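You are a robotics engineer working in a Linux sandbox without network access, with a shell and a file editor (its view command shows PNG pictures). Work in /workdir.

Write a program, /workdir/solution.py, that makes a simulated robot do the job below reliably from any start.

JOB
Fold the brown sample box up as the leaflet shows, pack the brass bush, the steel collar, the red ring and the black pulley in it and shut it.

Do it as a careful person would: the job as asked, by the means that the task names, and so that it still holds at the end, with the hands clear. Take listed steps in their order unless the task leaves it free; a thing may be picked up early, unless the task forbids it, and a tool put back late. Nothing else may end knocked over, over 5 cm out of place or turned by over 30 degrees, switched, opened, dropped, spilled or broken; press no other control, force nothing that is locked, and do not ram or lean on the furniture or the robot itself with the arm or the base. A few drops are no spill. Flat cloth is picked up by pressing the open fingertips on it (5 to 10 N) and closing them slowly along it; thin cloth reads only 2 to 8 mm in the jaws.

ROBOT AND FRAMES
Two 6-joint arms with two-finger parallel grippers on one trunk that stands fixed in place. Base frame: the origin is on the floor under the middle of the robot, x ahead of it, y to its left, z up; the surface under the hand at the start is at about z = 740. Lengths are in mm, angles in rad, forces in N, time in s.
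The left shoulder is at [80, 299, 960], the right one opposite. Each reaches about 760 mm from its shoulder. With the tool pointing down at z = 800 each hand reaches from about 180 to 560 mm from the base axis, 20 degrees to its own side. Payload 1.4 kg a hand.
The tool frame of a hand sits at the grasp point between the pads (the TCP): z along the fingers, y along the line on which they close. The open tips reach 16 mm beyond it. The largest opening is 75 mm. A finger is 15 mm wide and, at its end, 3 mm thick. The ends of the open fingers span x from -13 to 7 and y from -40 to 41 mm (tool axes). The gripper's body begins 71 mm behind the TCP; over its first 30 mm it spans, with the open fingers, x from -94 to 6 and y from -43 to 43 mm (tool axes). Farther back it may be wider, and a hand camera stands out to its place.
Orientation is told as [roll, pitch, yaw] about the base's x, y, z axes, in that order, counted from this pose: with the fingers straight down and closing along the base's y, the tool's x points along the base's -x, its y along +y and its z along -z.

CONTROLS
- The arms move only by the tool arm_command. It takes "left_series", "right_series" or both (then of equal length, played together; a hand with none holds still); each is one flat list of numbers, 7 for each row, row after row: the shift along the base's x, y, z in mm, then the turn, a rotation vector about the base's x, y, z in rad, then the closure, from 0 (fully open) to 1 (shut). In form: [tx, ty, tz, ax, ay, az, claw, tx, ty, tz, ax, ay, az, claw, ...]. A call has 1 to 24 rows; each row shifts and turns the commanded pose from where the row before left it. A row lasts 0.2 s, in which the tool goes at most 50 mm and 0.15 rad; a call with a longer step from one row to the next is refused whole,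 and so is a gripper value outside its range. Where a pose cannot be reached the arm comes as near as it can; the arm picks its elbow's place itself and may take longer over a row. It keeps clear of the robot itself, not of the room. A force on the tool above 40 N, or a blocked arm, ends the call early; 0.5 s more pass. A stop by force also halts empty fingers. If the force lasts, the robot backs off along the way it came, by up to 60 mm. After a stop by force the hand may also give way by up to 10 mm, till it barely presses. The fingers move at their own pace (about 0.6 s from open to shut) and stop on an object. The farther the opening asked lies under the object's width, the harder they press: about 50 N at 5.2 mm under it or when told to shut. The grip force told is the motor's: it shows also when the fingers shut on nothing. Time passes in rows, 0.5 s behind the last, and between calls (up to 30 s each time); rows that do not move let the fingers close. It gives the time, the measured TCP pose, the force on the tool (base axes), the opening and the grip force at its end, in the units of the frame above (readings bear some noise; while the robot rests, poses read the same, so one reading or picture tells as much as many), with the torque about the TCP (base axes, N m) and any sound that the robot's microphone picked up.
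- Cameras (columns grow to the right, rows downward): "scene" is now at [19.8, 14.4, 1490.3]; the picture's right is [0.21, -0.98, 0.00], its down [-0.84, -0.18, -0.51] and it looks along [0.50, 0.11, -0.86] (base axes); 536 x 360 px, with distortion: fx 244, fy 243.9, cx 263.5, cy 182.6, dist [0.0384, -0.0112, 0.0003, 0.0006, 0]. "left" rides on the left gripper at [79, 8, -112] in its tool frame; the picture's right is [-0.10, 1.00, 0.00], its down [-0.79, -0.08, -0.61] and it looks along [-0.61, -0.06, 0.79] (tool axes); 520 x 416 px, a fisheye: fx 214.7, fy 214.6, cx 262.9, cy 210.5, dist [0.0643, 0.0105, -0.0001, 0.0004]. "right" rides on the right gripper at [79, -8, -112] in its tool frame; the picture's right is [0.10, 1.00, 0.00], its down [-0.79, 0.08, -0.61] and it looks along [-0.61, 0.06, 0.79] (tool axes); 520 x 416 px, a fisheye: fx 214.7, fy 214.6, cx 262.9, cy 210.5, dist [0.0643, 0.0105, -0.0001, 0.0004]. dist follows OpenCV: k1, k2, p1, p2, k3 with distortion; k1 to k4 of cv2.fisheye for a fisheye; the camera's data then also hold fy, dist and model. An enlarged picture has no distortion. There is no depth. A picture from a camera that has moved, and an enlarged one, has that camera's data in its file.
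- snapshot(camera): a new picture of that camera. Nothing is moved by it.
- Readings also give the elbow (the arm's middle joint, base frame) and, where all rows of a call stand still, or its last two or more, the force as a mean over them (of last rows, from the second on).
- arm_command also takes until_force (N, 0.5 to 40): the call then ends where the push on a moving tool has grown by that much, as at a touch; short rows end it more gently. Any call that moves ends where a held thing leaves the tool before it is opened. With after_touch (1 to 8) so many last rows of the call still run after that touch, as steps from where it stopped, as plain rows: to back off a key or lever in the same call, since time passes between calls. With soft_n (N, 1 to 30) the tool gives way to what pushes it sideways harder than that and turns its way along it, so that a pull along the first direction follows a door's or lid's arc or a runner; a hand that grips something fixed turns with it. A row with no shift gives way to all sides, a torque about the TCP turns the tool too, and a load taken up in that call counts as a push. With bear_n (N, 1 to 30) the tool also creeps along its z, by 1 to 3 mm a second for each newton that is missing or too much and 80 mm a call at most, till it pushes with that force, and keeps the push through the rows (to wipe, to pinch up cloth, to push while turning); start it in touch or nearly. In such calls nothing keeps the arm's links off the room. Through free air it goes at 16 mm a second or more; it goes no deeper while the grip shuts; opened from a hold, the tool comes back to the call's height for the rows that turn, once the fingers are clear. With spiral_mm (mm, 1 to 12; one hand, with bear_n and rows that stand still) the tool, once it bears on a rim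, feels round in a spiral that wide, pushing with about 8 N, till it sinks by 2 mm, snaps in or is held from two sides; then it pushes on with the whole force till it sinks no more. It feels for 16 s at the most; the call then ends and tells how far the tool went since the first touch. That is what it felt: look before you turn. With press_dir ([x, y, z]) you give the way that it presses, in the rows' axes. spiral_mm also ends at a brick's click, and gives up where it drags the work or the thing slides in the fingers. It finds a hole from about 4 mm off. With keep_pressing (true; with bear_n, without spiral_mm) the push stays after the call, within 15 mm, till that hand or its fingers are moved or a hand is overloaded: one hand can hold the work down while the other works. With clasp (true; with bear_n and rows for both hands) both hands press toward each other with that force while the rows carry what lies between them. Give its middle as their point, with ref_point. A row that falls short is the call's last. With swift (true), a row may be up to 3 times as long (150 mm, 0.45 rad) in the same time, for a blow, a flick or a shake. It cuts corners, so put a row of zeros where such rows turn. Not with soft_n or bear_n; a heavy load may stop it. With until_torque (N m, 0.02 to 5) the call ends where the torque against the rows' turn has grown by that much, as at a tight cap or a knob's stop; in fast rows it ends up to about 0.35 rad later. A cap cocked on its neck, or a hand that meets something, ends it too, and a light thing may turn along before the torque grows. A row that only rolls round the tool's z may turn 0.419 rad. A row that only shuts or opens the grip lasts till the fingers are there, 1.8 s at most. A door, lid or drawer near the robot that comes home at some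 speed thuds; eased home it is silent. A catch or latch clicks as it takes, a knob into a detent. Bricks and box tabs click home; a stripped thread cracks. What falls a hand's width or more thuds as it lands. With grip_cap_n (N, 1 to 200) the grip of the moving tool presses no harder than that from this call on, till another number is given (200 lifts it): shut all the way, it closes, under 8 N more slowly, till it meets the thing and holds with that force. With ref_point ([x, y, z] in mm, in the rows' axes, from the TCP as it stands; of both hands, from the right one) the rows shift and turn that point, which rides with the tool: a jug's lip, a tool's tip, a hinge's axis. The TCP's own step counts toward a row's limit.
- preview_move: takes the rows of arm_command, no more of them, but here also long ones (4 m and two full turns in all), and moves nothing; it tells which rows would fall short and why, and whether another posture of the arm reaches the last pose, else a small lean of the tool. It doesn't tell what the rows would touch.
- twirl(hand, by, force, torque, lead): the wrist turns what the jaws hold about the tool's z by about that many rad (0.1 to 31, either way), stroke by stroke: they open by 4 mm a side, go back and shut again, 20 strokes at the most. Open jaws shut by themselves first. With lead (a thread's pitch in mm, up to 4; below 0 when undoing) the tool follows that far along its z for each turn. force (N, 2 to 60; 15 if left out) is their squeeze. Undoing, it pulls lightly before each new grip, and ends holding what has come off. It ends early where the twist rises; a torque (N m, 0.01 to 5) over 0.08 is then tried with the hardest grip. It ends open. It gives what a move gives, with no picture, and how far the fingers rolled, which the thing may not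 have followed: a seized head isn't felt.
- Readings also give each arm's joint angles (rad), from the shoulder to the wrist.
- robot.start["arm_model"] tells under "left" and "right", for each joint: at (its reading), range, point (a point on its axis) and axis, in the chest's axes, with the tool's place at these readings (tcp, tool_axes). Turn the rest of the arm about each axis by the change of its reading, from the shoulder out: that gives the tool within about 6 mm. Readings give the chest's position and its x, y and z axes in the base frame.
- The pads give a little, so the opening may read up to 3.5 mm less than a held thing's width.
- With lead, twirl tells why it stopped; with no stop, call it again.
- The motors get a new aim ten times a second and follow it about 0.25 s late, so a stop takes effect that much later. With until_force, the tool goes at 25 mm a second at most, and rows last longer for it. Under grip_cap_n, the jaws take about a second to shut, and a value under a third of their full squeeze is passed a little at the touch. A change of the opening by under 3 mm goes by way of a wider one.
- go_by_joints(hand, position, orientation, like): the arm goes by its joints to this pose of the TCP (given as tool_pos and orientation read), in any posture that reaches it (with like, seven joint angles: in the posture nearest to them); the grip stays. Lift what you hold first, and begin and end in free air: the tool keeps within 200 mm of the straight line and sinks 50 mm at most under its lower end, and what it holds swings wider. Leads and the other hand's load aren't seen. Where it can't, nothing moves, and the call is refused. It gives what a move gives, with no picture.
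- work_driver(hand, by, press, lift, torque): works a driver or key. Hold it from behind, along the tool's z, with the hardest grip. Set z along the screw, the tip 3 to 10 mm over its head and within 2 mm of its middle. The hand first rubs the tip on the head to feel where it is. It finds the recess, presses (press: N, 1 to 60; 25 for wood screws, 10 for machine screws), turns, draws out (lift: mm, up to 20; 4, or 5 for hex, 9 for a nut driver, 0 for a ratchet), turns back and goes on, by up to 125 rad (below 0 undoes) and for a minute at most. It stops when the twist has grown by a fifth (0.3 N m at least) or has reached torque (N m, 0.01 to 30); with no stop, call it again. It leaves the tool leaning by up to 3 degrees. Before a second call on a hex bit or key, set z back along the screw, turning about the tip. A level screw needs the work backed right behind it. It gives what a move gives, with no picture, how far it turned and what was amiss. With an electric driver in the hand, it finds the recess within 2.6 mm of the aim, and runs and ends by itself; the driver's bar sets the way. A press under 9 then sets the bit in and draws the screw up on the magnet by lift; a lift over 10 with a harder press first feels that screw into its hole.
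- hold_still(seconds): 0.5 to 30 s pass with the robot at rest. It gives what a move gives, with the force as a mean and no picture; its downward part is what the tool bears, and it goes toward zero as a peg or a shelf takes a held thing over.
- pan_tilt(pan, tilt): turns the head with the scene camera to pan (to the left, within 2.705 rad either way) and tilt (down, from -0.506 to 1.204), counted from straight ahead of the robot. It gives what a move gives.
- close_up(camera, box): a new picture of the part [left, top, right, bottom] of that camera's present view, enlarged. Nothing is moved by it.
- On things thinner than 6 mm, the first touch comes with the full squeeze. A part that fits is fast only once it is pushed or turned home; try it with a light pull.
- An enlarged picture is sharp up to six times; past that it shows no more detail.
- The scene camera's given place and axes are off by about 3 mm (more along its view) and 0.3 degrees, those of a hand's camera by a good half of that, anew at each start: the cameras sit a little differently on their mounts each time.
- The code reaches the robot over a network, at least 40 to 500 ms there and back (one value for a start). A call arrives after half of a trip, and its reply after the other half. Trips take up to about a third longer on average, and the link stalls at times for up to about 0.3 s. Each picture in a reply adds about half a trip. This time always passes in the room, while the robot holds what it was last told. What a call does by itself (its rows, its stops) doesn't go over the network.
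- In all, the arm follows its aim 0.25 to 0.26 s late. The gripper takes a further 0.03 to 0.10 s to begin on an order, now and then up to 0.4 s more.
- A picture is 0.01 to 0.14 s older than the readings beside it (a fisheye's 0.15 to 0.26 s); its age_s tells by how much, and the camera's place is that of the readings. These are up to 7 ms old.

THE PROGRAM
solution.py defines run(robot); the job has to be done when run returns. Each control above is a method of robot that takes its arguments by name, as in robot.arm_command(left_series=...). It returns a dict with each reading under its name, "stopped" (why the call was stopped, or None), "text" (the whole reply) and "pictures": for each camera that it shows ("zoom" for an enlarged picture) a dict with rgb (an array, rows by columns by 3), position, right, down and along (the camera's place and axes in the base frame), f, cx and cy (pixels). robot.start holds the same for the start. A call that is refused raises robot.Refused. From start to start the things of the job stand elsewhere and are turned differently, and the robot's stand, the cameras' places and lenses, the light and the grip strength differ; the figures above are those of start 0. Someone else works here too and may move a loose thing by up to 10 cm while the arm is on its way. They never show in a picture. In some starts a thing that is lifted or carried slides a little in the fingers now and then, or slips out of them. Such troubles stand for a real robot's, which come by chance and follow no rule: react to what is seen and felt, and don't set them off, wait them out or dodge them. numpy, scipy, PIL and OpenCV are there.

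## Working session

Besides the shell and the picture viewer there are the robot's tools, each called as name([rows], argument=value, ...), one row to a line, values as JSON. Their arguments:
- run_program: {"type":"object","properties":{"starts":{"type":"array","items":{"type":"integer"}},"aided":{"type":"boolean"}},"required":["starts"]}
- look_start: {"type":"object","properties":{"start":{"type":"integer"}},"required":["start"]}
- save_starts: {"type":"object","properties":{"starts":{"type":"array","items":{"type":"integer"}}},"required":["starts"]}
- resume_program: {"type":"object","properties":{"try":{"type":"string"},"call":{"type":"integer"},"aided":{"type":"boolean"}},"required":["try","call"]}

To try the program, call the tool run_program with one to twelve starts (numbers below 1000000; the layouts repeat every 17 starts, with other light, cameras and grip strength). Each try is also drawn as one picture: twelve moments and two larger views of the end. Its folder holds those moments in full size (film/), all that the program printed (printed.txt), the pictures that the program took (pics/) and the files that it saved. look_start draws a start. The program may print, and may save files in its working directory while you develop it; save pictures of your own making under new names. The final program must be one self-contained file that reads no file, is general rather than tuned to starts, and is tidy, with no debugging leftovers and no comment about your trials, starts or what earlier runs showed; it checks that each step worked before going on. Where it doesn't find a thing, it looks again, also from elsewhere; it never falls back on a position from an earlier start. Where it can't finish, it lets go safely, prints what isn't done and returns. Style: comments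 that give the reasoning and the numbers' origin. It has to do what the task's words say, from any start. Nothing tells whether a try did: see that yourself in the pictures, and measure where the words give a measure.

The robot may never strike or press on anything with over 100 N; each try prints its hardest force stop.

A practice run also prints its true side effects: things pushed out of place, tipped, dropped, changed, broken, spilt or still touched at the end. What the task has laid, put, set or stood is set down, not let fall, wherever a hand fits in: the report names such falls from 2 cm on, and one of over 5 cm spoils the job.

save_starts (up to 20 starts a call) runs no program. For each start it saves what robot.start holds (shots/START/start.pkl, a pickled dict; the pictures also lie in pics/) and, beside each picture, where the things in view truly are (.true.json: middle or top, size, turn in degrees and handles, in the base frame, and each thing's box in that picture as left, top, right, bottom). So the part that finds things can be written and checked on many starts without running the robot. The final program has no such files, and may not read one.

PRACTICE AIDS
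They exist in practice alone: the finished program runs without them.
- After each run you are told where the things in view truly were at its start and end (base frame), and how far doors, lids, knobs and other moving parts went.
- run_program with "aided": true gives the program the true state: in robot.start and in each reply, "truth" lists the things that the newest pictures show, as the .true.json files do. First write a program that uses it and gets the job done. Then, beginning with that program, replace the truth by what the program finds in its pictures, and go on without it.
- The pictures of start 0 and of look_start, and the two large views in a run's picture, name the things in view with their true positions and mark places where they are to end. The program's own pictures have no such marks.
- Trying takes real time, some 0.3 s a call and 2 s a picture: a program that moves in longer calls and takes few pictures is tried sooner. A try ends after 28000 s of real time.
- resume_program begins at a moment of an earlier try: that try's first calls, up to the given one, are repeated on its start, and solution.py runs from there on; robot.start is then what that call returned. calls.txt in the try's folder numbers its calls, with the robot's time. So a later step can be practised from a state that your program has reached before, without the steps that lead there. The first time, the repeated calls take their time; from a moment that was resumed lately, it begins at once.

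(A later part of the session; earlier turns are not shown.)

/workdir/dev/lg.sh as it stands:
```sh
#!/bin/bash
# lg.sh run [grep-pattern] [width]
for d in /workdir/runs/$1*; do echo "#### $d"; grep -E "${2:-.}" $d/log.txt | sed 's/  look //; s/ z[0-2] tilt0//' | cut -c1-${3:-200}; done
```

```bash
cd /workdir; dev/lg.sh 091 'TROUBLE|END|!! [0-9]+ (the|a |there|not)|Error|stopped|leant' 200 | head -150
```

```text
#### /workdir/runs/091_start130
   > 98 stopped in row 1 (right hand): the force on the tool passed its limit at 40 N (the readings are from after the stop); the commanded pose is now the measured one
  !! 99 TROUBLE stopped in row 1 (right hand): the force on the tool passed its limit at 40 N (the readings are from after the stop); the commanded pose is now the measured one @ sides:200 stand_up:19
   > 100 stopped in row 2 (right hand): the force on the tool changed by as much as was asked; the commanded pose now lies on the row's line, as far along as the tool got
   > 147 stopped in row 6 (right hand): the held thing left the tool; the commanded pose is now the measured one
   > 159 stopped in row 11 (right hand): the force on the tool passed its limit at 40 N (the readings are from after the stop); the commanded pose is now the measured one
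  !! 160 TROUBLE stopped in row 11 (right hand): the force on the tool passed its limit at 40 N (the readings are from after the stop); the commanded pose is now the measured one @ sides:200 stand_up:
  !! 416 TROUBLE the wing- is not flat between the fingers @ wings:225 stand_up:195 overfold:271 take_hold:258
   > 520 stopped in row 6 (left hand): the held thing left the tool; the commanded pose is now the measured one
   > 521 stopped in row 1 (left hand): the held thing left the tool; the commanded pose is now the measured one
   > 579 stopped in row 6 (left hand): the held thing left the tool; the commanded pose is now the measured one
   > 580 stopped in row 1 (left hand): the held thing left the tool; the commanded pose is now the measured one
   > 581 stopped in row 1 (left hand): the held thing left the tool; the commanded pose is now the measured one
   > 582 stopped in row 1 (left hand): the held thing left the tool; the commanded pose is now the measured one
   > 583 stopped in row 1 (left hand): the held thing left the tool; the commanded pose is now the measured one
   > 584 stopped in row 1 (left hand): the held thing left the tool; the commanded pose is now the measured one
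   > 585 stopped in row 1 (left hand): the held thing left the tool; the commanded pose is now the measured one
   > 586 stopped in row 1 (left hand): the held thing left the tool; the commanded pose is now the measured one
   > 587 stopped in row 1 (left hand): the held thing left the tool; the commanded pose is now the measured one
   > 588 stopped in row 1 (left hand): the held thing left the tool; the commanded pose is now the measured one
   > 589 stopped in row 1 (left hand): the held thing left the tool; the commanded pose is now the measured one
   > 590 stopped in row 1 (left hand): the held thing left the tool; the commanded pose is now the measured one
   > 591 stopped in row 1 (left hand): the held thing left the tool; the commanded pose is now the measured one
   > 592 stopped in row 1 (left hand): the held thing left the tool; the commanded pose is now the measured one
   > 593 stopped in row 1 (left hand): the held thing left the tool; the commanded pose is now the measured one
   > 594 stopped in row 1 (left hand): the held thing left the tool; the commanded pose is now the measured one
   > 595 stopped in row 1 (left hand): the held thing left the tool; the commanded pose is now the measured one
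   > 596 stopped in row 1 (left hand): the held thing left the tool; the commanded pose is now the measured one
   > 597 stopped in row 1 (left hand): the held thing left the tool; the commanded pose is now the measured one
   > 598 stopped in row 1 (left hand): the held thing left the tool; the commanded pose is now the measured one
   > 599 stopped in row 1 (left hand): the held thing left the tool; the commanded pose is now the measured one
   > 600 stopped in row 1 (left hand): the held thing left the tool; the commanded pose is now the measured one
   > 601 stopped in row 1 (left hand): the held thing left the tool; the commanded pose is now the measured one
   > 607 stopped in row 9 (left hand): the held thing left the tool; the commanded pose is now the measured one
   > 677 stopped in row 6 (left hand): the held thing left the tool; the commanded pose is now the measured one
   > 683 stopped in row 7 (left hand): the held thing left the tool; the commanded pose is now the measured one
   > 723 stopped in row 6 (left hand): the held thing left the tool; the commanded pose is now the measured one
  !! 850 the brass bush is not where it was
  !! 869 TROUBLE not found: brass bush @ fill:236 pack:294 survey:78
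  !! 879 the brass bush is not where it was
  !! 898 TROUBLE not found: brass bush @ fill:236 pack:294 survey:78
  !! 908 the brass bush is not where it was
  !! 927 TROUBLE not found: brass bush @ fill:236 pack:294 survey:78
END #927 t1433 box 391,-9,360 (true 393,-12,0) fr=90(90) to=78(80) in=109(99) ba=24(25) fl=79(79) s+=91(89) fe+=93(90) be+=80(81) w+=82(79) s-=87(89) fe-=86(90) be-=81(81) w-=79(79)
#### /workdir/runs/091_start140
   > 81 stopped in row 1 (left hand): the force on the tool passed its limit at 40 N (the readings are from after the stop); the commanded pose is now the measured one
  !! 82 TROUBLE stopped in row 1 (left hand): the force on the tool passed its limit at 40 N (the readings are from after the stop); the commanded pose is now the measured one @ sides:200 stand_up:195
   > 132 stopped in row 6 (left hand): the held thing left the tool; the commanded pose is now the measured one
   > 306 stopped in row 2 (left hand): the held thing left the tool; the commanded pose is now the measured one
   > 410 stopped in row 6 (right hand): the held thing left the tool; the commanded pose is now the measured one
END #640 t1181 box 387,13,174 (true 387,13,175) fr=90(90) to=75(79) in=103(100) ba=91(90) li=86(92) fl=89(88) s+=93(90) fe+=90(90) be+=90(92) w+=88(88) s-=92(90) fe-=93(90) be-=90(90) w-=89(88)
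#### /workdir/runs/091_start143
   > 101 stopped in row 6 (left hand): the held thing left the tool; the commanded pose is now the measured one
   > 102 stopped in row 1 (left hand): the held thing left the tool; the commanded pose is now the measured one
   > 151 stopped in row 6 (left hand): the held thing left the tool; the commanded pose is now the measured one
   > 345 stopped in row 6 (right hand): the held thing left the tool; the commanded pose is now the measured one
   > 346 stopped in row 1 (right hand): the held thing left the tool; the commanded pose is now the measured one
   > 409 stopped in row 6 (right hand): the held thing left the tool; the commanded pose is now the measured one
   > 411 stopped in row 1 (right hand): the held thing left the tool; the commanded pose is now the measured one
   > 460 stopped in row 6 (right hand): the held thing left the tool; the commanded pose is now the measured one
END #651 t1060 box 389,17,177 (true 398,14,177) fr=89(90) to=67(80) in=108(100) ba=91(90) li=86(92) fl=89(88) s+=93(90) fe+=86(90) be+=89(90) w+=89(88) s-=91(89) fe-=90(90) be-=90(90) w-=89(88)
#### /workdir/runs/091_start144
  !! 126 TROUBLE the side+ is not flat between the fingers @ sides:200 stand_up:195 overfold:271 take_hold:258
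   > 152 stopped in row 6 (left hand): the held thing left the tool; the commanded pose is now the measured one
   > 208 stopped in row 6 (left hand): the held thing left the tool; the commanded pose is now the measured one
  !! 391 TROUBLE the wing+ is not flat between the fingers @ wings:225 stand_up:195 overfold:271 take_hold:258
   > 507 stopped in row 6 (right hand): the held thing left the tool; the commanded pose is now the measured one
   > 508 stopped in row 1 (right hand): the held thing left the tool; the commanded pose is now the measured one
   > 558 stopped in row 6 (right hand): the held thing left the tool; the commanded pose is now the measured one
END #750 t1376 box 386,10,180 (true 387,2,179) fr=89(90) to=74(79) in=106(100) ba=91(90) li=85(92) fl=89(88) s+=93(90) fe+=93(90) be+=90(90) w+=87(88) s-=91(90) fe-=93(90) be-=90(90) w-=89(88)
#### /workdir/runs/091_start145
   > 113 stopped in row 6 (left hand): the held thing left the tool; the commanded pose is now the measured one
   > 114 stopped in row 1 (left hand): the held thing left the tool; the commanded pose is now the measured one
   > 115 stopped in row 1 (left hand): the held thing left the tool; the commanded pose is now the measured one
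   > 298 stopped in row 1 (left hand): the held thing left the tool; the commanded pose is now the measured one
   > 300 stopped in row 4 (left hand): the held thing left the tool; the commanded pose is now the measured one
   > 473 stopped in row 6 (right hand): the held thing left the tool; the commanded pose is now the measured one
   > 474 stopped in row 1 (right hand): the held thing left the tool; the commanded pose is now the measured one
   > 476 stopped in row 1 (right hand): the held thing left the tool; the commanded pose is now the measured one
END #710 t1158 box 396,10,177 (true 392,12,178) fr=89(90) to=66(79) in=106(100) ba=91(90) li=87(92) fl=89(88) s+=91(90) fe+=92(90) be+=88(92) w+=89(88) s-=90(89) fe-=94(90) be-=90(92) w-=89(88)
#### /workdir/runs/091_start146
   > 80 stopped (left hand): the force on the tool passed its limit at 40 N (the readings are from after the stop); the commanded pose is now the measured one
  !! 198 TROUBLE the side- is not flat between the fingers @ sides:200 stand_up:195 overfold:271 take_hold:258
   > 239 stopped in row 6 (left hand): the held thing left the tool; the commanded pose is now the measured one
   > 421 stopped in row 6 (right hand): the held thing left the tool; the commanded pose is now the measured one
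   > 422 stopped in row 1 (right hand): the held thing left the tool; the commanded pose is now the measured one
   > 472 stopped in row 6 (right hand): the held thing left the tool; the commanded pose is now the measured one
   > 520 stopped in row 6 (right hand): the held thing left the tool; the commanded pose is now the measured one
   > 651 heard: thud | stopped in row 11 (right hand): the held thing left the tool; the commanded pose is now the measured one
  !! 652 stopped in row 11 (right hand): the held thing left the tool; the commanded pose is now the measured one
END #723 t1281 box 397,7,176 (true 405,9,176) fr=88(90) to=69(80) in=105(99) ba=91(90) li=87(92) fl=89(88) s+=91(90) fe+=91(90) be+=92(90) w+=88(88) s-=91(89) fe-=93(90) be-=90(90) w-=89(88)
#### /workdir/runs/091_start147
   > 100 stopped in row 1 (right hand): the force on the tool passed its limit at 40 N (the readings are from after the stop); the commanded pose is now the measured one
  !! 101 TROUBLE stopped in row 1 (right hand): the force on the tool passed its limit at 40 N (the readings are from after the stop); the commanded pose is now the measured one @ sides:200 stand_up:1
   > 102 stopped in row 2 (right hand): the force on the tool changed by as much as was asked; the commanded pose now lies on the row's line, as far along as the tool got
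   > 140 stopped in row 6 (right hand): the held thing left the tool; the commanded pose is now the measured one
   > 141 stopped in row 1 (right hand): the held thing left the tool; the commanded pose is now the measured one
   > 319 stopped in row 8 (right hand): the held thing left the tool; the commanded pose is now the measured one
  !! 376 TROUBLE the wing- is not flat between the fingers @ wings:225 stand_up:195 overfold:271 take_hold:258
   > 496 stopped in row 6 (left hand): the held thing left the tool; the commanded pose is now the measured one
   > 546 stopped in row 6 (left hand): the held thing left the tool; the commanded pose is now the measured one
END #735 t1218 box 387,-15,1 (true 394,-15,1) fr=89(90) to=56(80) in=117(99) ba=91(90) li=87(92) fl=89(88) s+=91(89) fe+=96(90) be+=90(90) w+=89(88) s-=92(90) fe-=85(90) be-=90(90) w-=89(88)
#### /workdir/runs/091_start148
   > 143 stopped in row 6 (left hand): the held thing left the tool; the commanded pose is now the measured one
   > 216 stopped in row 6 (left hand): the held thing left the tool; the commanded pose is now the measured one
   > 490 stopped in row 6 (right hand): the held thing left the tool; the commanded pose is now the measured one
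END #676 t1134 box 389,15,177 (true 399,8,176) fr=89(90) to=71(80) in=103(99) ba=91(90) li=86(92) fl=89(88) s+=93(90) fe+=93(90) be+=90(91) w+=89(88) s-=90(89) fe-=94(90) be-=90(91) w-=89(88)
#### /workdir/runs/091_start149
   > 122 stopped in row 6 (left hand): the held thing left the tool; the commanded pose is now the measured one
   > 170 stopped in row 6 (left hand): the held thing left the tool; the commanded pose is now the measured one
  !! 361 TROUBLE the wing+ is not flat between the fingers @ wings:225 stand_up:195 overfold:271 take_hold:258
   > 405 stopped in row 6 (right hand): the held thing left the tool; the commanded pose is now the measured one
   > 527 stopped in row 6 (right hand): the held thing left the tool; the commanded pose is now the measured one
END #715 t1142 box 388,13,179 (true 387,9,179) fr=89(90) to=71(80) in=105(99) ba=91(90) li=86(92) fl=89(88) s+=93(90) fe+=94(90) be+=90(90) w+=89(88) s-=91(89) fe-=94(90) be-=90(90) w-=89(88)
#### /workdir/runs/091_start150
   > 129 stopped in row 1 (left hand): the force on the tool passed its limit at 40 N (the readings are from after the stop); the commanded pose is now the measured one
  !! 130 TROUBLE stopped in row 1 (left hand): the force on the tool passed its limit at 40 N (the readings are from after the stop); the commanded pose is now the measured one @ sides:200 stand_up:19
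   > 191 stopped in row 6 (left hand): the held thing left the tool; the commanded pose is now the measured one
  !! 379 TROUBLE the wing+ is not flat between the fingers @ wings:225 stand_up:195 overfold:271 take_hold:258
   > 405 stopped in row 6 (right hand): the held thing left the tool; the commanded pose is now the measured one
   > 406 stopped in row 1 (right hand): the held thing left the tool; the commanded pose is now the measured one
   > 407 stopped in row 1 (right hand): the held thing left the tool; the commanded pose is now the measured one
   > 408 stopped in row 1 (right hand): the held thing left the tool; the commanded pose is now the measured one
   > 458 stopped in row 6 (right hand): the held thing left the tool; the commanded pose is now the measured one
   > 637 stopped in row 8 (right hand): the held thing left the tool; the commanded pose is now the measured one
  !! 638 stopped in row 8 (right hand): the held thing left the tool; the commanded pose is now the measured one
END #709 t1129 box 391,11,180 (true 404,3,179) fr=90(90) to=72(80) in=116(100) ba=90(90) li=87(92) fl=89(88) s+=92(90) fe+=91(90) be+=92(90) w+=87(88) s-=91(89) fe-=96(90) be-=90(90) w-=89(88)
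#### /workdir/runs/091_start152
   > 99 stopped in row 6 (left hand): the held thing left the tool; the commanded pose is now the measured one
   > 344 stopped in row 6 (right hand): the held thing left the tool; the commanded pose is now the measured one
   > 438 stopped in row 6 (right hand): the held thing left the tool; the commanded pose is now the measured one
END #626 t1089 box 392,15,176 (true 395,15,176) fr=88(90) to=69(80) in=103(99) ba=91(90) li=86(92) fl=89(88) s+=93(90) fe+=90(90) be+=90(92) w+=88(88) s-=91(90) fe-=93(90) be-=90(92) w-=89(88)
#### /workdir/runs/091_start153
   > 95 stopped in row 6 (left hand): the held thing left the tool; the commanded pose is now the measured one
   > 147 stopped in row 6 (left hand): the held thing left the tool; the commanded pose is now the measured one
   > 272 stopped in row 7 (left hand): the held thing left the tool; the commanded pose is now the measured one
   > 426 stopped in row 6 (right hand): the held thing left the tool; the commanded pose is now the measured one
END #666 t1179 box 392,10,178 (true 407,2,177) fr=89(90) to=69(80) in=103(99) ba=91(90) li=86(92) fl=89(88) s+=92(90) fe+=87(90) be+=90(91) w+=89(88) s-=91(89) fe-=89(90) be-=90(91) w-=89(88)
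```

```bash
cd /workdir; wc -l dev/*.py; cat dev/parts.py
```

```text
    94 dev/boxm.py
    11 dev/build.py
    45 dev/cal1.py
    21 dev/cal2.py
    28 dev/cam.py
   510 dev/core.py
    11 dev/dbg.py
     7 dev/driver.py
    63 dev/dry.py
     4 dev/ed.py
    53 dev/exp018.py
    36 dev/exp021.py
    78 dev/exp023.py
    29 dev/geo.py
    35 dev/kin.py
    80 dev/lab.py
    11 dev/m.py
   102 dev/mot.py
    77 dev/old_front.py
    65 dev/old_lid.py
    91 dev/old_shut.py
   302 dev/parts.py
    30 dev/pv.py
   201 dev/rig.py
   307 dev/shut.py
    14 dev/st.py
   598 dev/steps.py
    17 dev/t1.py
    11 dev/t10.py
    19 dev/t11.py
     9 dev/t12.py
    17 dev/t13.py
    11 dev/t14.py
     9 dev/t15.py
     9 dev/t16.py
     9 dev/t17.py
    10 dev/t18.py
    11 dev/t19.py
    14 dev/t2.py
    20 dev/t20.py
     6 dev/t21.py
    10 dev/t22.py
     9 dev/t23.py
     9 dev/t24.py
     6 dev/t25.py
     8 dev/t26.py
    10 dev/t27.py
    13 dev/t28.py
    19 dev/t29.py
    15 dev/t3.py
    11 dev/t30.py
     5 dev/t31.py
     6 dev/t4.py
    19 dev/t40.py
    26 dev/t41.py
    16 dev/t42.py
     9 dev/t43.py
    13 dev/t44.py
    12 dev/t45.py
    15 dev/t46.py
    25 dev/t47.py
    13 dev/t5.py
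     7 dev/t6.py
    14 dev/t7.py
    20 dev/t8.py
    10 dev/t9.py
  3395 total
from steps import *

# ---------------------------------------------------------------- packing

UPRIGHT = 10   # degrees that the hand leans toward its camera when it sets a part into the box
LOW = 38       # mm over the bench at which a carried part clears the others, and would not fall far


class Packer(Folder):
    def __init__(self, rig):
        super().__init__(rig)
        self.places, self.phantoms = {}, []

    def packed(self, name):
        return name in self.places and self.places[name][2] > TABLE + 1

    def others(self, name):
        return [place for other, place in self.places.items() if other != name]

    def sighting(self, view, name, centre, reach, ruled_out=()):
        """Where a picture shows a part, on the bench or, where `centre` lies on it, on the box's floor;
        and by how much it is surer of that than it has to be."""
        rig, taken = self.rig, [*self.others(name), *ruled_out]
        for hand in HANDS:
            # A hand camera is a black lump of the pulley's size.
            ray = rig.where(hand, np.array([88, 0, -120.]))[0] - view.eye
            if hand != view.camera and ray[2] < 0:
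                taken += [view.eye + ray * (z - view.eye[2]) / ray[2] * [1, 1, 0] + Z * (TABLE - view.eye[2])
                          for z in (TABLE - 10, TABLE + 30)]
        place, sure = find_part(view, name, centre, reach, taken)
        rig.say('%s %s %.2f' % (name, view.camera, sure))
        # A part in plain view scores 0.9 or more; the room's own shapes come up to 0.75.
        return place, sure - 0.78

    def spot_part(self, view, name, centre, reach):
        place, surplus = self.sighting(view, name, centre, reach)
        if surplus > 0:
            self.places[name] = place
        self.rig.note_part(name, place if surplus > 0 else None, view.camera)
        return surplus > 0

    def survey(self, names):
        """Find parts with the hands drawn back; for those that are hidden, look from other places too."""
        rig, best = self.rig, {name: 0 for name in PARTS if name in names or name not in self.places}
        names, hints = list(best), []
        for name in names:
            self.places.pop(name, None)
        for x, y, lean in ((340, 300, 40), (290, 320, 0), (340, 180, 40), (340, 400, 30)):
            rig.move({h: rig.route(h, x * X + y * self.own(h) + 920 * Z, leaning(0, lean, 180), opening=75, clear=175)
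                      for h in HANDS}, grip_cap_n=200)
            for camera in ('scene', *HANDS):
                view = rig.picture(camera)
                self.box.follow(view)
                centre = (self.edge + 230) * X + (0 if camera == 'scene' else 290 * self.own(camera)) + TABLE * Z
                for name in names:
                    if best[name] < 0.15:
                        place, surplus = self.sighting(view, name, centre, (240, 620 if camera == 'scene' else 340),
                                                       [place for other, place in self.phantoms if other == name])
                        # Two cameras that half recognise a part at one place are as good as one that is sure.
                        if surplus > -0.2:
                            if any(eye != camera and other == name and np.linalg.norm(there - place) < 25
                                   for eye, other, there in hints):
                                surplus = max(surplus, 0.01)
                            hints.append((camera, name, place))
                        if surplus > best[name]:
                            self.places[name], best[name] = place, surplus
                            rig.note_part(name, place, camera)
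                if min(best.values()) > 0.15:
                    break
            if lean == 0 and self.box.angles['front'] > 80:
                view = self.peer_in()
                for name in names:
                    if name not in self.places:
                        self.spot_part(view, name, self.on_box(0, 0, CARD), (70, 55))
            if all(name in self.places for name in names):
                return
        self.phantoms = []
        raise Trouble('not found: ' + ', '.join(name for name in names if name not in self.places))

    def peer_in(self):
        """A picture from straight over the open box."""
        rig, hand = self.rig, self.lead
        side = self.own(hand)
        rig.travel(hand, self.on_box(0, 0, 75) - 45 * side, leaning(-90 * side[1], 15, 90 * side[1]), opening=75, clear=130)
        view = rig.picture(hand)
        self.box.follow(view)
        return view

    @staticmethod
    def hand_for(place):
        return 'left' if place[1] > 0 else 'right'

    def crowding(self, name, place, R):
        """By how many mm the open gripper, as a row of balls, would run into the card, the other parts, the
        leaflet at the back of the bench, the robot's plate or the wall beside the bench."""
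        y = PARTS[name][0] + 12
        balls = np.array([(0, y, 8, 8), (0, -y, 8, 8), (-12, y + 9, -25, 20), (-12, -y - 9, -25, 20), (-20, 28, -68, 30),
                          (-20, -28, -68, 30), (-70, 0, -75, 32), (84, 0, -112, 26)])
        at, size = place + (balls[:, :3] - TIP) @ R.T, balls[:, 3]
        card = np.concatenate([PANELS[n].face @ A.T + t for n, (A, t) in self.box.frames().items()])
        things = np.array([place + 1000 * Z, *card[card[:, 2] > TABLE + 10]])
        gaps = [cKDTree(things).query(at)[0] - 5, at[:, 0] - 180, at[:, 1] - self.ends[0] + 30,
                np.where(at[:, 2] > TABLE + 45, self.edge + 335 + 0.3 * (at[:, 2] - TABLE) - at[:, 0], 99)]
        gaps += [np.linalg.norm(at - other - 4 * Z, axis=1) - 25 for other in self.others(name)]
        return (size - np.array(gaps)).clip(0).max(1).sum()

    def approach(self, name, place, leans=(UPRIGHT, 20, 30, 40, 48, 52, -15, -30)):
        """The lean and the tool's axes for a part at a place: as upright, and as straight out from the arm's
        foot, as reach and room allow. Also tells what it lacks in room."""
        hand = self.hand_for(place)
        out = place - self.rig.chains[hand].point[0]
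        heading, options = deg(np.arctan2(out[1], out[0])), []
        for lean in leans:
            for swing in (0, 30, -30, 60, -60, 90, -90):
                R = leaning(heading + swing, lean, heading + swing + 180)
                crowding = self.crowding(name, place, R)
                options.append((crowding + abs(lean - UPRIGHT) / 2 + abs(swing) / 30 + 30 * (lean > 40), lean, R, crowding))
        for _, lean, R, crowding in sorted(options, key=lambda option: option[0]):
            # A closer look may put the part farther out; beyond a lean of 52 degrees the camera meets the bench.
            far = place + unit(out * [1, 1, 0]) * min(18, 3 * (52 - lean))
            if self.rig.reaches(hand, [(place, R), (far, R), (far + 60 * Z, R)]) and not (
                    place[0] < 370 and self.rig.meets_body(hand, place - 6 * X, R, TIP)):
                return lean, R, crowding
        return None, None, np.inf

    def in_the_way(self):
        """Points that the blank passes on its way to the station, and where the hands work at its two ends."""
        blank = np.concatenate([np.r_[p.rim, p.face[::4]] for p in PANELS.values()])
        poses = [self.box.pose + k * self.gap() for k in np.linspace(0, 1, 9)]
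        ends = [self.on_box(u, v, 0, self.station) for u in (-45, 0, 45) for v in (-215, 350)]
        return np.concatenate([blank @ turn(Z, pose[2]).T + [*pose[:2], TABLE] for pose in poses] + [ends])

    def handy(self, name, place, busy):
        """Whether a part can wait at this place till it is packed: out of the work, and beyond the raised lid."""
        lean, _, crowding = self.approach(name, place) if abs(place[1]) > 315 else (None, None, 0)
        return lean == UPRIGHT and crowding < 6 and np.linalg.norm(busy - place, axis=1).min() > 58

    def waiting_place(self, name, hand, lean, busy):
        """The nearest handy place on a hand's side of the bench, and the tool's axes for it."""
        side = self.own(hand)
        grid = [x * X + y * side + TABLE * Z for x in np.arange(self.edge + 60, 500, 20) for y in range(345, 540, 15)]
        for place in sorted(grid, key=lambda place: np.linalg.norm(place[:2] - [380, 350 * side[1]])):
            if (self.ends[0] + 60 < place[1] < self.ends[1] - 60 and np.linalg.norm(busy - place, axis=1).min() > 70
                    and all(np.linalg.norm(other - place) > 85 for other in self.others(name))
                    and self.handy(name, place, busy)):
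                _, R, crowding = self.approach(name, place, [lean])
                if crowding < 10:
                    return place, R
        raise Trouble(f'there is no room to set the {name} aside')

    def clearance(self, hand):
        """How high a hand carries its fingertips: over the parts, the walls, or the raised lid."""
        return 55 if self.box.angles['front'] < 80 else 85 if hand == self.lead else 175

    def pick(self, name):
        """Take a part from the bench; returns the hand and its lean."""
        rig, (radius, _, ledge, width) = self.rig, PARTS[name]
        for _ in range(5):
            place = self.places[name]
            hand, (lean, R, _) = self.hand_for(place), self.approach(name, place)
            if self.packed(name) or lean is None:
                raise Trouble(f'the {name} is out of reach')
            at = TIP + lean / 12 * X
            rig.travel(hand, place + 50 * Z, R, at, min(75, 2 * radius + 24), self.clearance(hand))
            view = rig.picture(hand)
            if not self.spot_part(view, name, place, (130, 130)):
                self.phantoms.append((name, place))
                raise Trouble(f'the {name} is not where it was')
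            # The flatter the camera looks, the more a wrong height of the hand puts the part off along its view.
            off = self.places[name] - place
            if np.linalg.norm(off) < 15 + 0.7 * max(0, lean - UPRIGHT):
                break
        else:
            raise Trouble(f'the {name} keeps moving')
        # So the open fingers first touch the bench astride the part, and the picture is read again with that height.
        place = place + (off if rig.reaches(hand, [(place + off, R)], 0.02) else off @ R[:, 1] * R[:, 1])
        rig.settle(hand, place + 32 * Z, R, at, tries=1)
        rig.move({hand: [rig.aim(hand, place + 11 * Z, R, at)]}, step=8)
        rig.move({hand: [rig.aim(hand, place, R, at, -3.5 * Z)]}, step=4)
        rig.report(hand, name, 'ground %.1f' % (rig.where(hand, at)[0][2] - TABLE))
        if rig.where(hand, at)[0][2] > TABLE + 13:
            raise Trouble(f'a finger has come down on the {name}')
        rig.touched(hand, at)
        self.box.correct(view)
        self.spot_part(view, name, self.places[name], (45, 45))
        # Leaning fingers have to reach past its middle, or they would squeeze it out. They close in over the
        # flange, if it has one, and then take it as deep as they can.
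        place = self.places[name] + 7 * R[:, 2] * [1, 1, 0]
        rig.settle(hand, place + 11 * Z, R, at, within=2.5)
        rig.grip(hand, width + 6)
        rig.move({hand: [rig.aim(hand, place + ledge * Z, R, at, -1.5 * Z)]}, step=4)
        rig.grip(hand, 0)
        rig.report(hand, name, 'gripped %s' % ((rig.where(hand, at)[0] - place) @ np.c_[R[:, 0] * [1, 1, 0], R[:, 1], Z]))
        if not width - 4 < rig.width(hand) < width + 2:
            raise Trouble(f'the {name} is not between the fingers')
        return hand, lean

    def put(self, hand, name, place, R, lean):
        """Lower the held part till it stands, let go of it and see where it is."""
        rig, at, place = self.rig, TIP + lean / 12 * X, place + PARTS[name][2] * Z
        if rig.width(hand) < 15:
            raise Trouble(f'the {name} has slipped out')
        rig.settle(hand, place + 28 * Z, R, at, tries=1)
        rig.move({hand: [rig.aim(hand, place + 11 * Z, R, at)]}, step=8)
        rig.move({hand: [rig.aim(hand, place, R, at, -4 * Z)]}, step=4)
        rig.report(hand, name, 'set %.1f' % (rig.where(hand, at)[0] - place)[2])
        opening = rig.width(hand) + 12
        rig.push(hand, [rig.aim(hand, place, R, at, -1 * Z), rig.aim(hand, place + 2 * Z, R, at, opening=opening)], step=8)
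        rig.move({hand: [rig.aim(hand, place + 25 * Z, R, at), rig.aim(hand, place + 70 * Z, R, at)] }, step=15)
        self.places[name] = place - PARTS[name][2] * Z
        rig.wait(0.5)
        if not self.spot_part(rig.picture(hand), name, self.places[name], (30, 30)):
            raise Trouble(f'the {name} is not where it was put')

    def set_aside(self, name, hand, lean, busy):
        place, R = self.waiting_place(name, hand, lean, busy)
        self.rig.travel(hand, place + 36 * Z, R, clear=LOW if self.box.angles['front'] < 80 else 85)
        self.put(hand, name, place, R, lean)

    def recover(self):
        """After a mishap with a part: set down whatever is held, open the hands and draw them up."""
        rig = self.rig
        for hand in HANDS:
            point, R = rig.where(hand)
            if rig.opening[hand] < 5 and rig.width(hand) > 15:
                with suppress(Trouble):
                    rig.move({hand: [rig.aim(hand, point * [1, 1, 0] + TABLE * Z, R, force=-2 * Z)]}, step=5, until_force=12)
                rig.grip(hand, min(75, rig.width(hand) + 12))
            point = rig.where(hand)[0]
            if point[2] < TABLE + 60 and rig.width(hand) > 15:
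                rig.push(hand, [rig.aim(hand, point - 60 * R[:, 2], R)], step=15)

    def clear_bench(self):
        """Move the parts that lie in the blank's way, or too far out to be packed in one go, to handy places."""
        self.survey(PARTS)
        for _ in range(10):
            busy = self.in_the_way()
            awkward = [name for name, place in self.places.items() if not self.handy(name, place, busy)]
            if not awkward:
                return
            name = min(awkward, key=lambda name: self.places[name][0])
            try:
                self.set_aside(name, *self.pick(name), busy)
            except Trouble as trouble:
                self.rig.say(trouble)
                self.recover()
                self.survey([name])
        raise Trouble('the parts cannot be cleared out of the way')

    def berth(self, name, hand):
        """The free place on the box's floor, in the hand's own row if it can be, that leaves the most room."""
        row = -31 if hand == self.lead else 31
        spots = [(u, v) for v in (row, -row) for u in (33, -33)] + [(u, v) for u in range(-44, 45, 11) for v in (-40, 0, 40)]
        for room in (58, 50, 0):
            for u, v in spots:
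                if all(np.linalg.norm(other - self.on_box(u, v, CARD)) > room for other in self.others(name)):
                    return u, v

    def stow(self, name, hand):
        rig, (u, v) = self.rig, self.berth(name, hand)

        def tool():
            yaw = deg(self.box.pose[2]) % 180 - 180 * (deg(self.box.pose[2]) % 180 > 90) - 90 * self.own(hand)[1]
            return leaning(yaw, UPRIGHT, yaw + 180)

        if hand == self.rear:
            rig.travel(hand, self.on_box(u, 170, 175), tool(), clear=175)
        elif (rig.where(hand)[0] - self.on_box(0, -200, 0)) @ self.own(hand) > 0:
            rig.travel(hand, self.on_box(u, -165, LOW), tool(), clear=LOW)
        rig.travel(hand, self.on_box(u, v, 85), tool(), clear=85)
        rig.look(hand)
        rig.settle(hand, self.on_box(u, v, 65), tool(), tries=1)
        self.put(hand, name, self.on_box(u, v, CARD), tool(), UPRIGHT)

    def pack(self):
        rig = self.rig
        if len(self.places) < len(PARTS):
            self.survey([])
        for _ in range(16):
            loose = [name for name in PARTS if not self.packed(name)]
            if not loose:
                return
            name = min(loose, key=lambda name: (self.hand_for(self.places[name]) == self.rear, self.places[name][0]))
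            try:
                hand, lean = self.pick(name)
                if lean == UPRIGHT:
                    self.stow(name, hand)
                    self.withdraw(hand)
                else:
                    self.set_aside(name, hand, lean, self.on_box(0, 0, 0)[None])
            except Trouble as trouble:
                rig.say(trouble)
                self.recover()
                self.survey([name])
        raise Trouble('not packed: ' + ', '.join(loose))

    def withdraw(self, hand):
        rig = self.rig
        if hand == self.rear:
            rig.move({hand: [rig.aim(hand, self.on_box(0, 170, 175), rig.where(hand)[1])]})
        else:
            self.park(hand)
```

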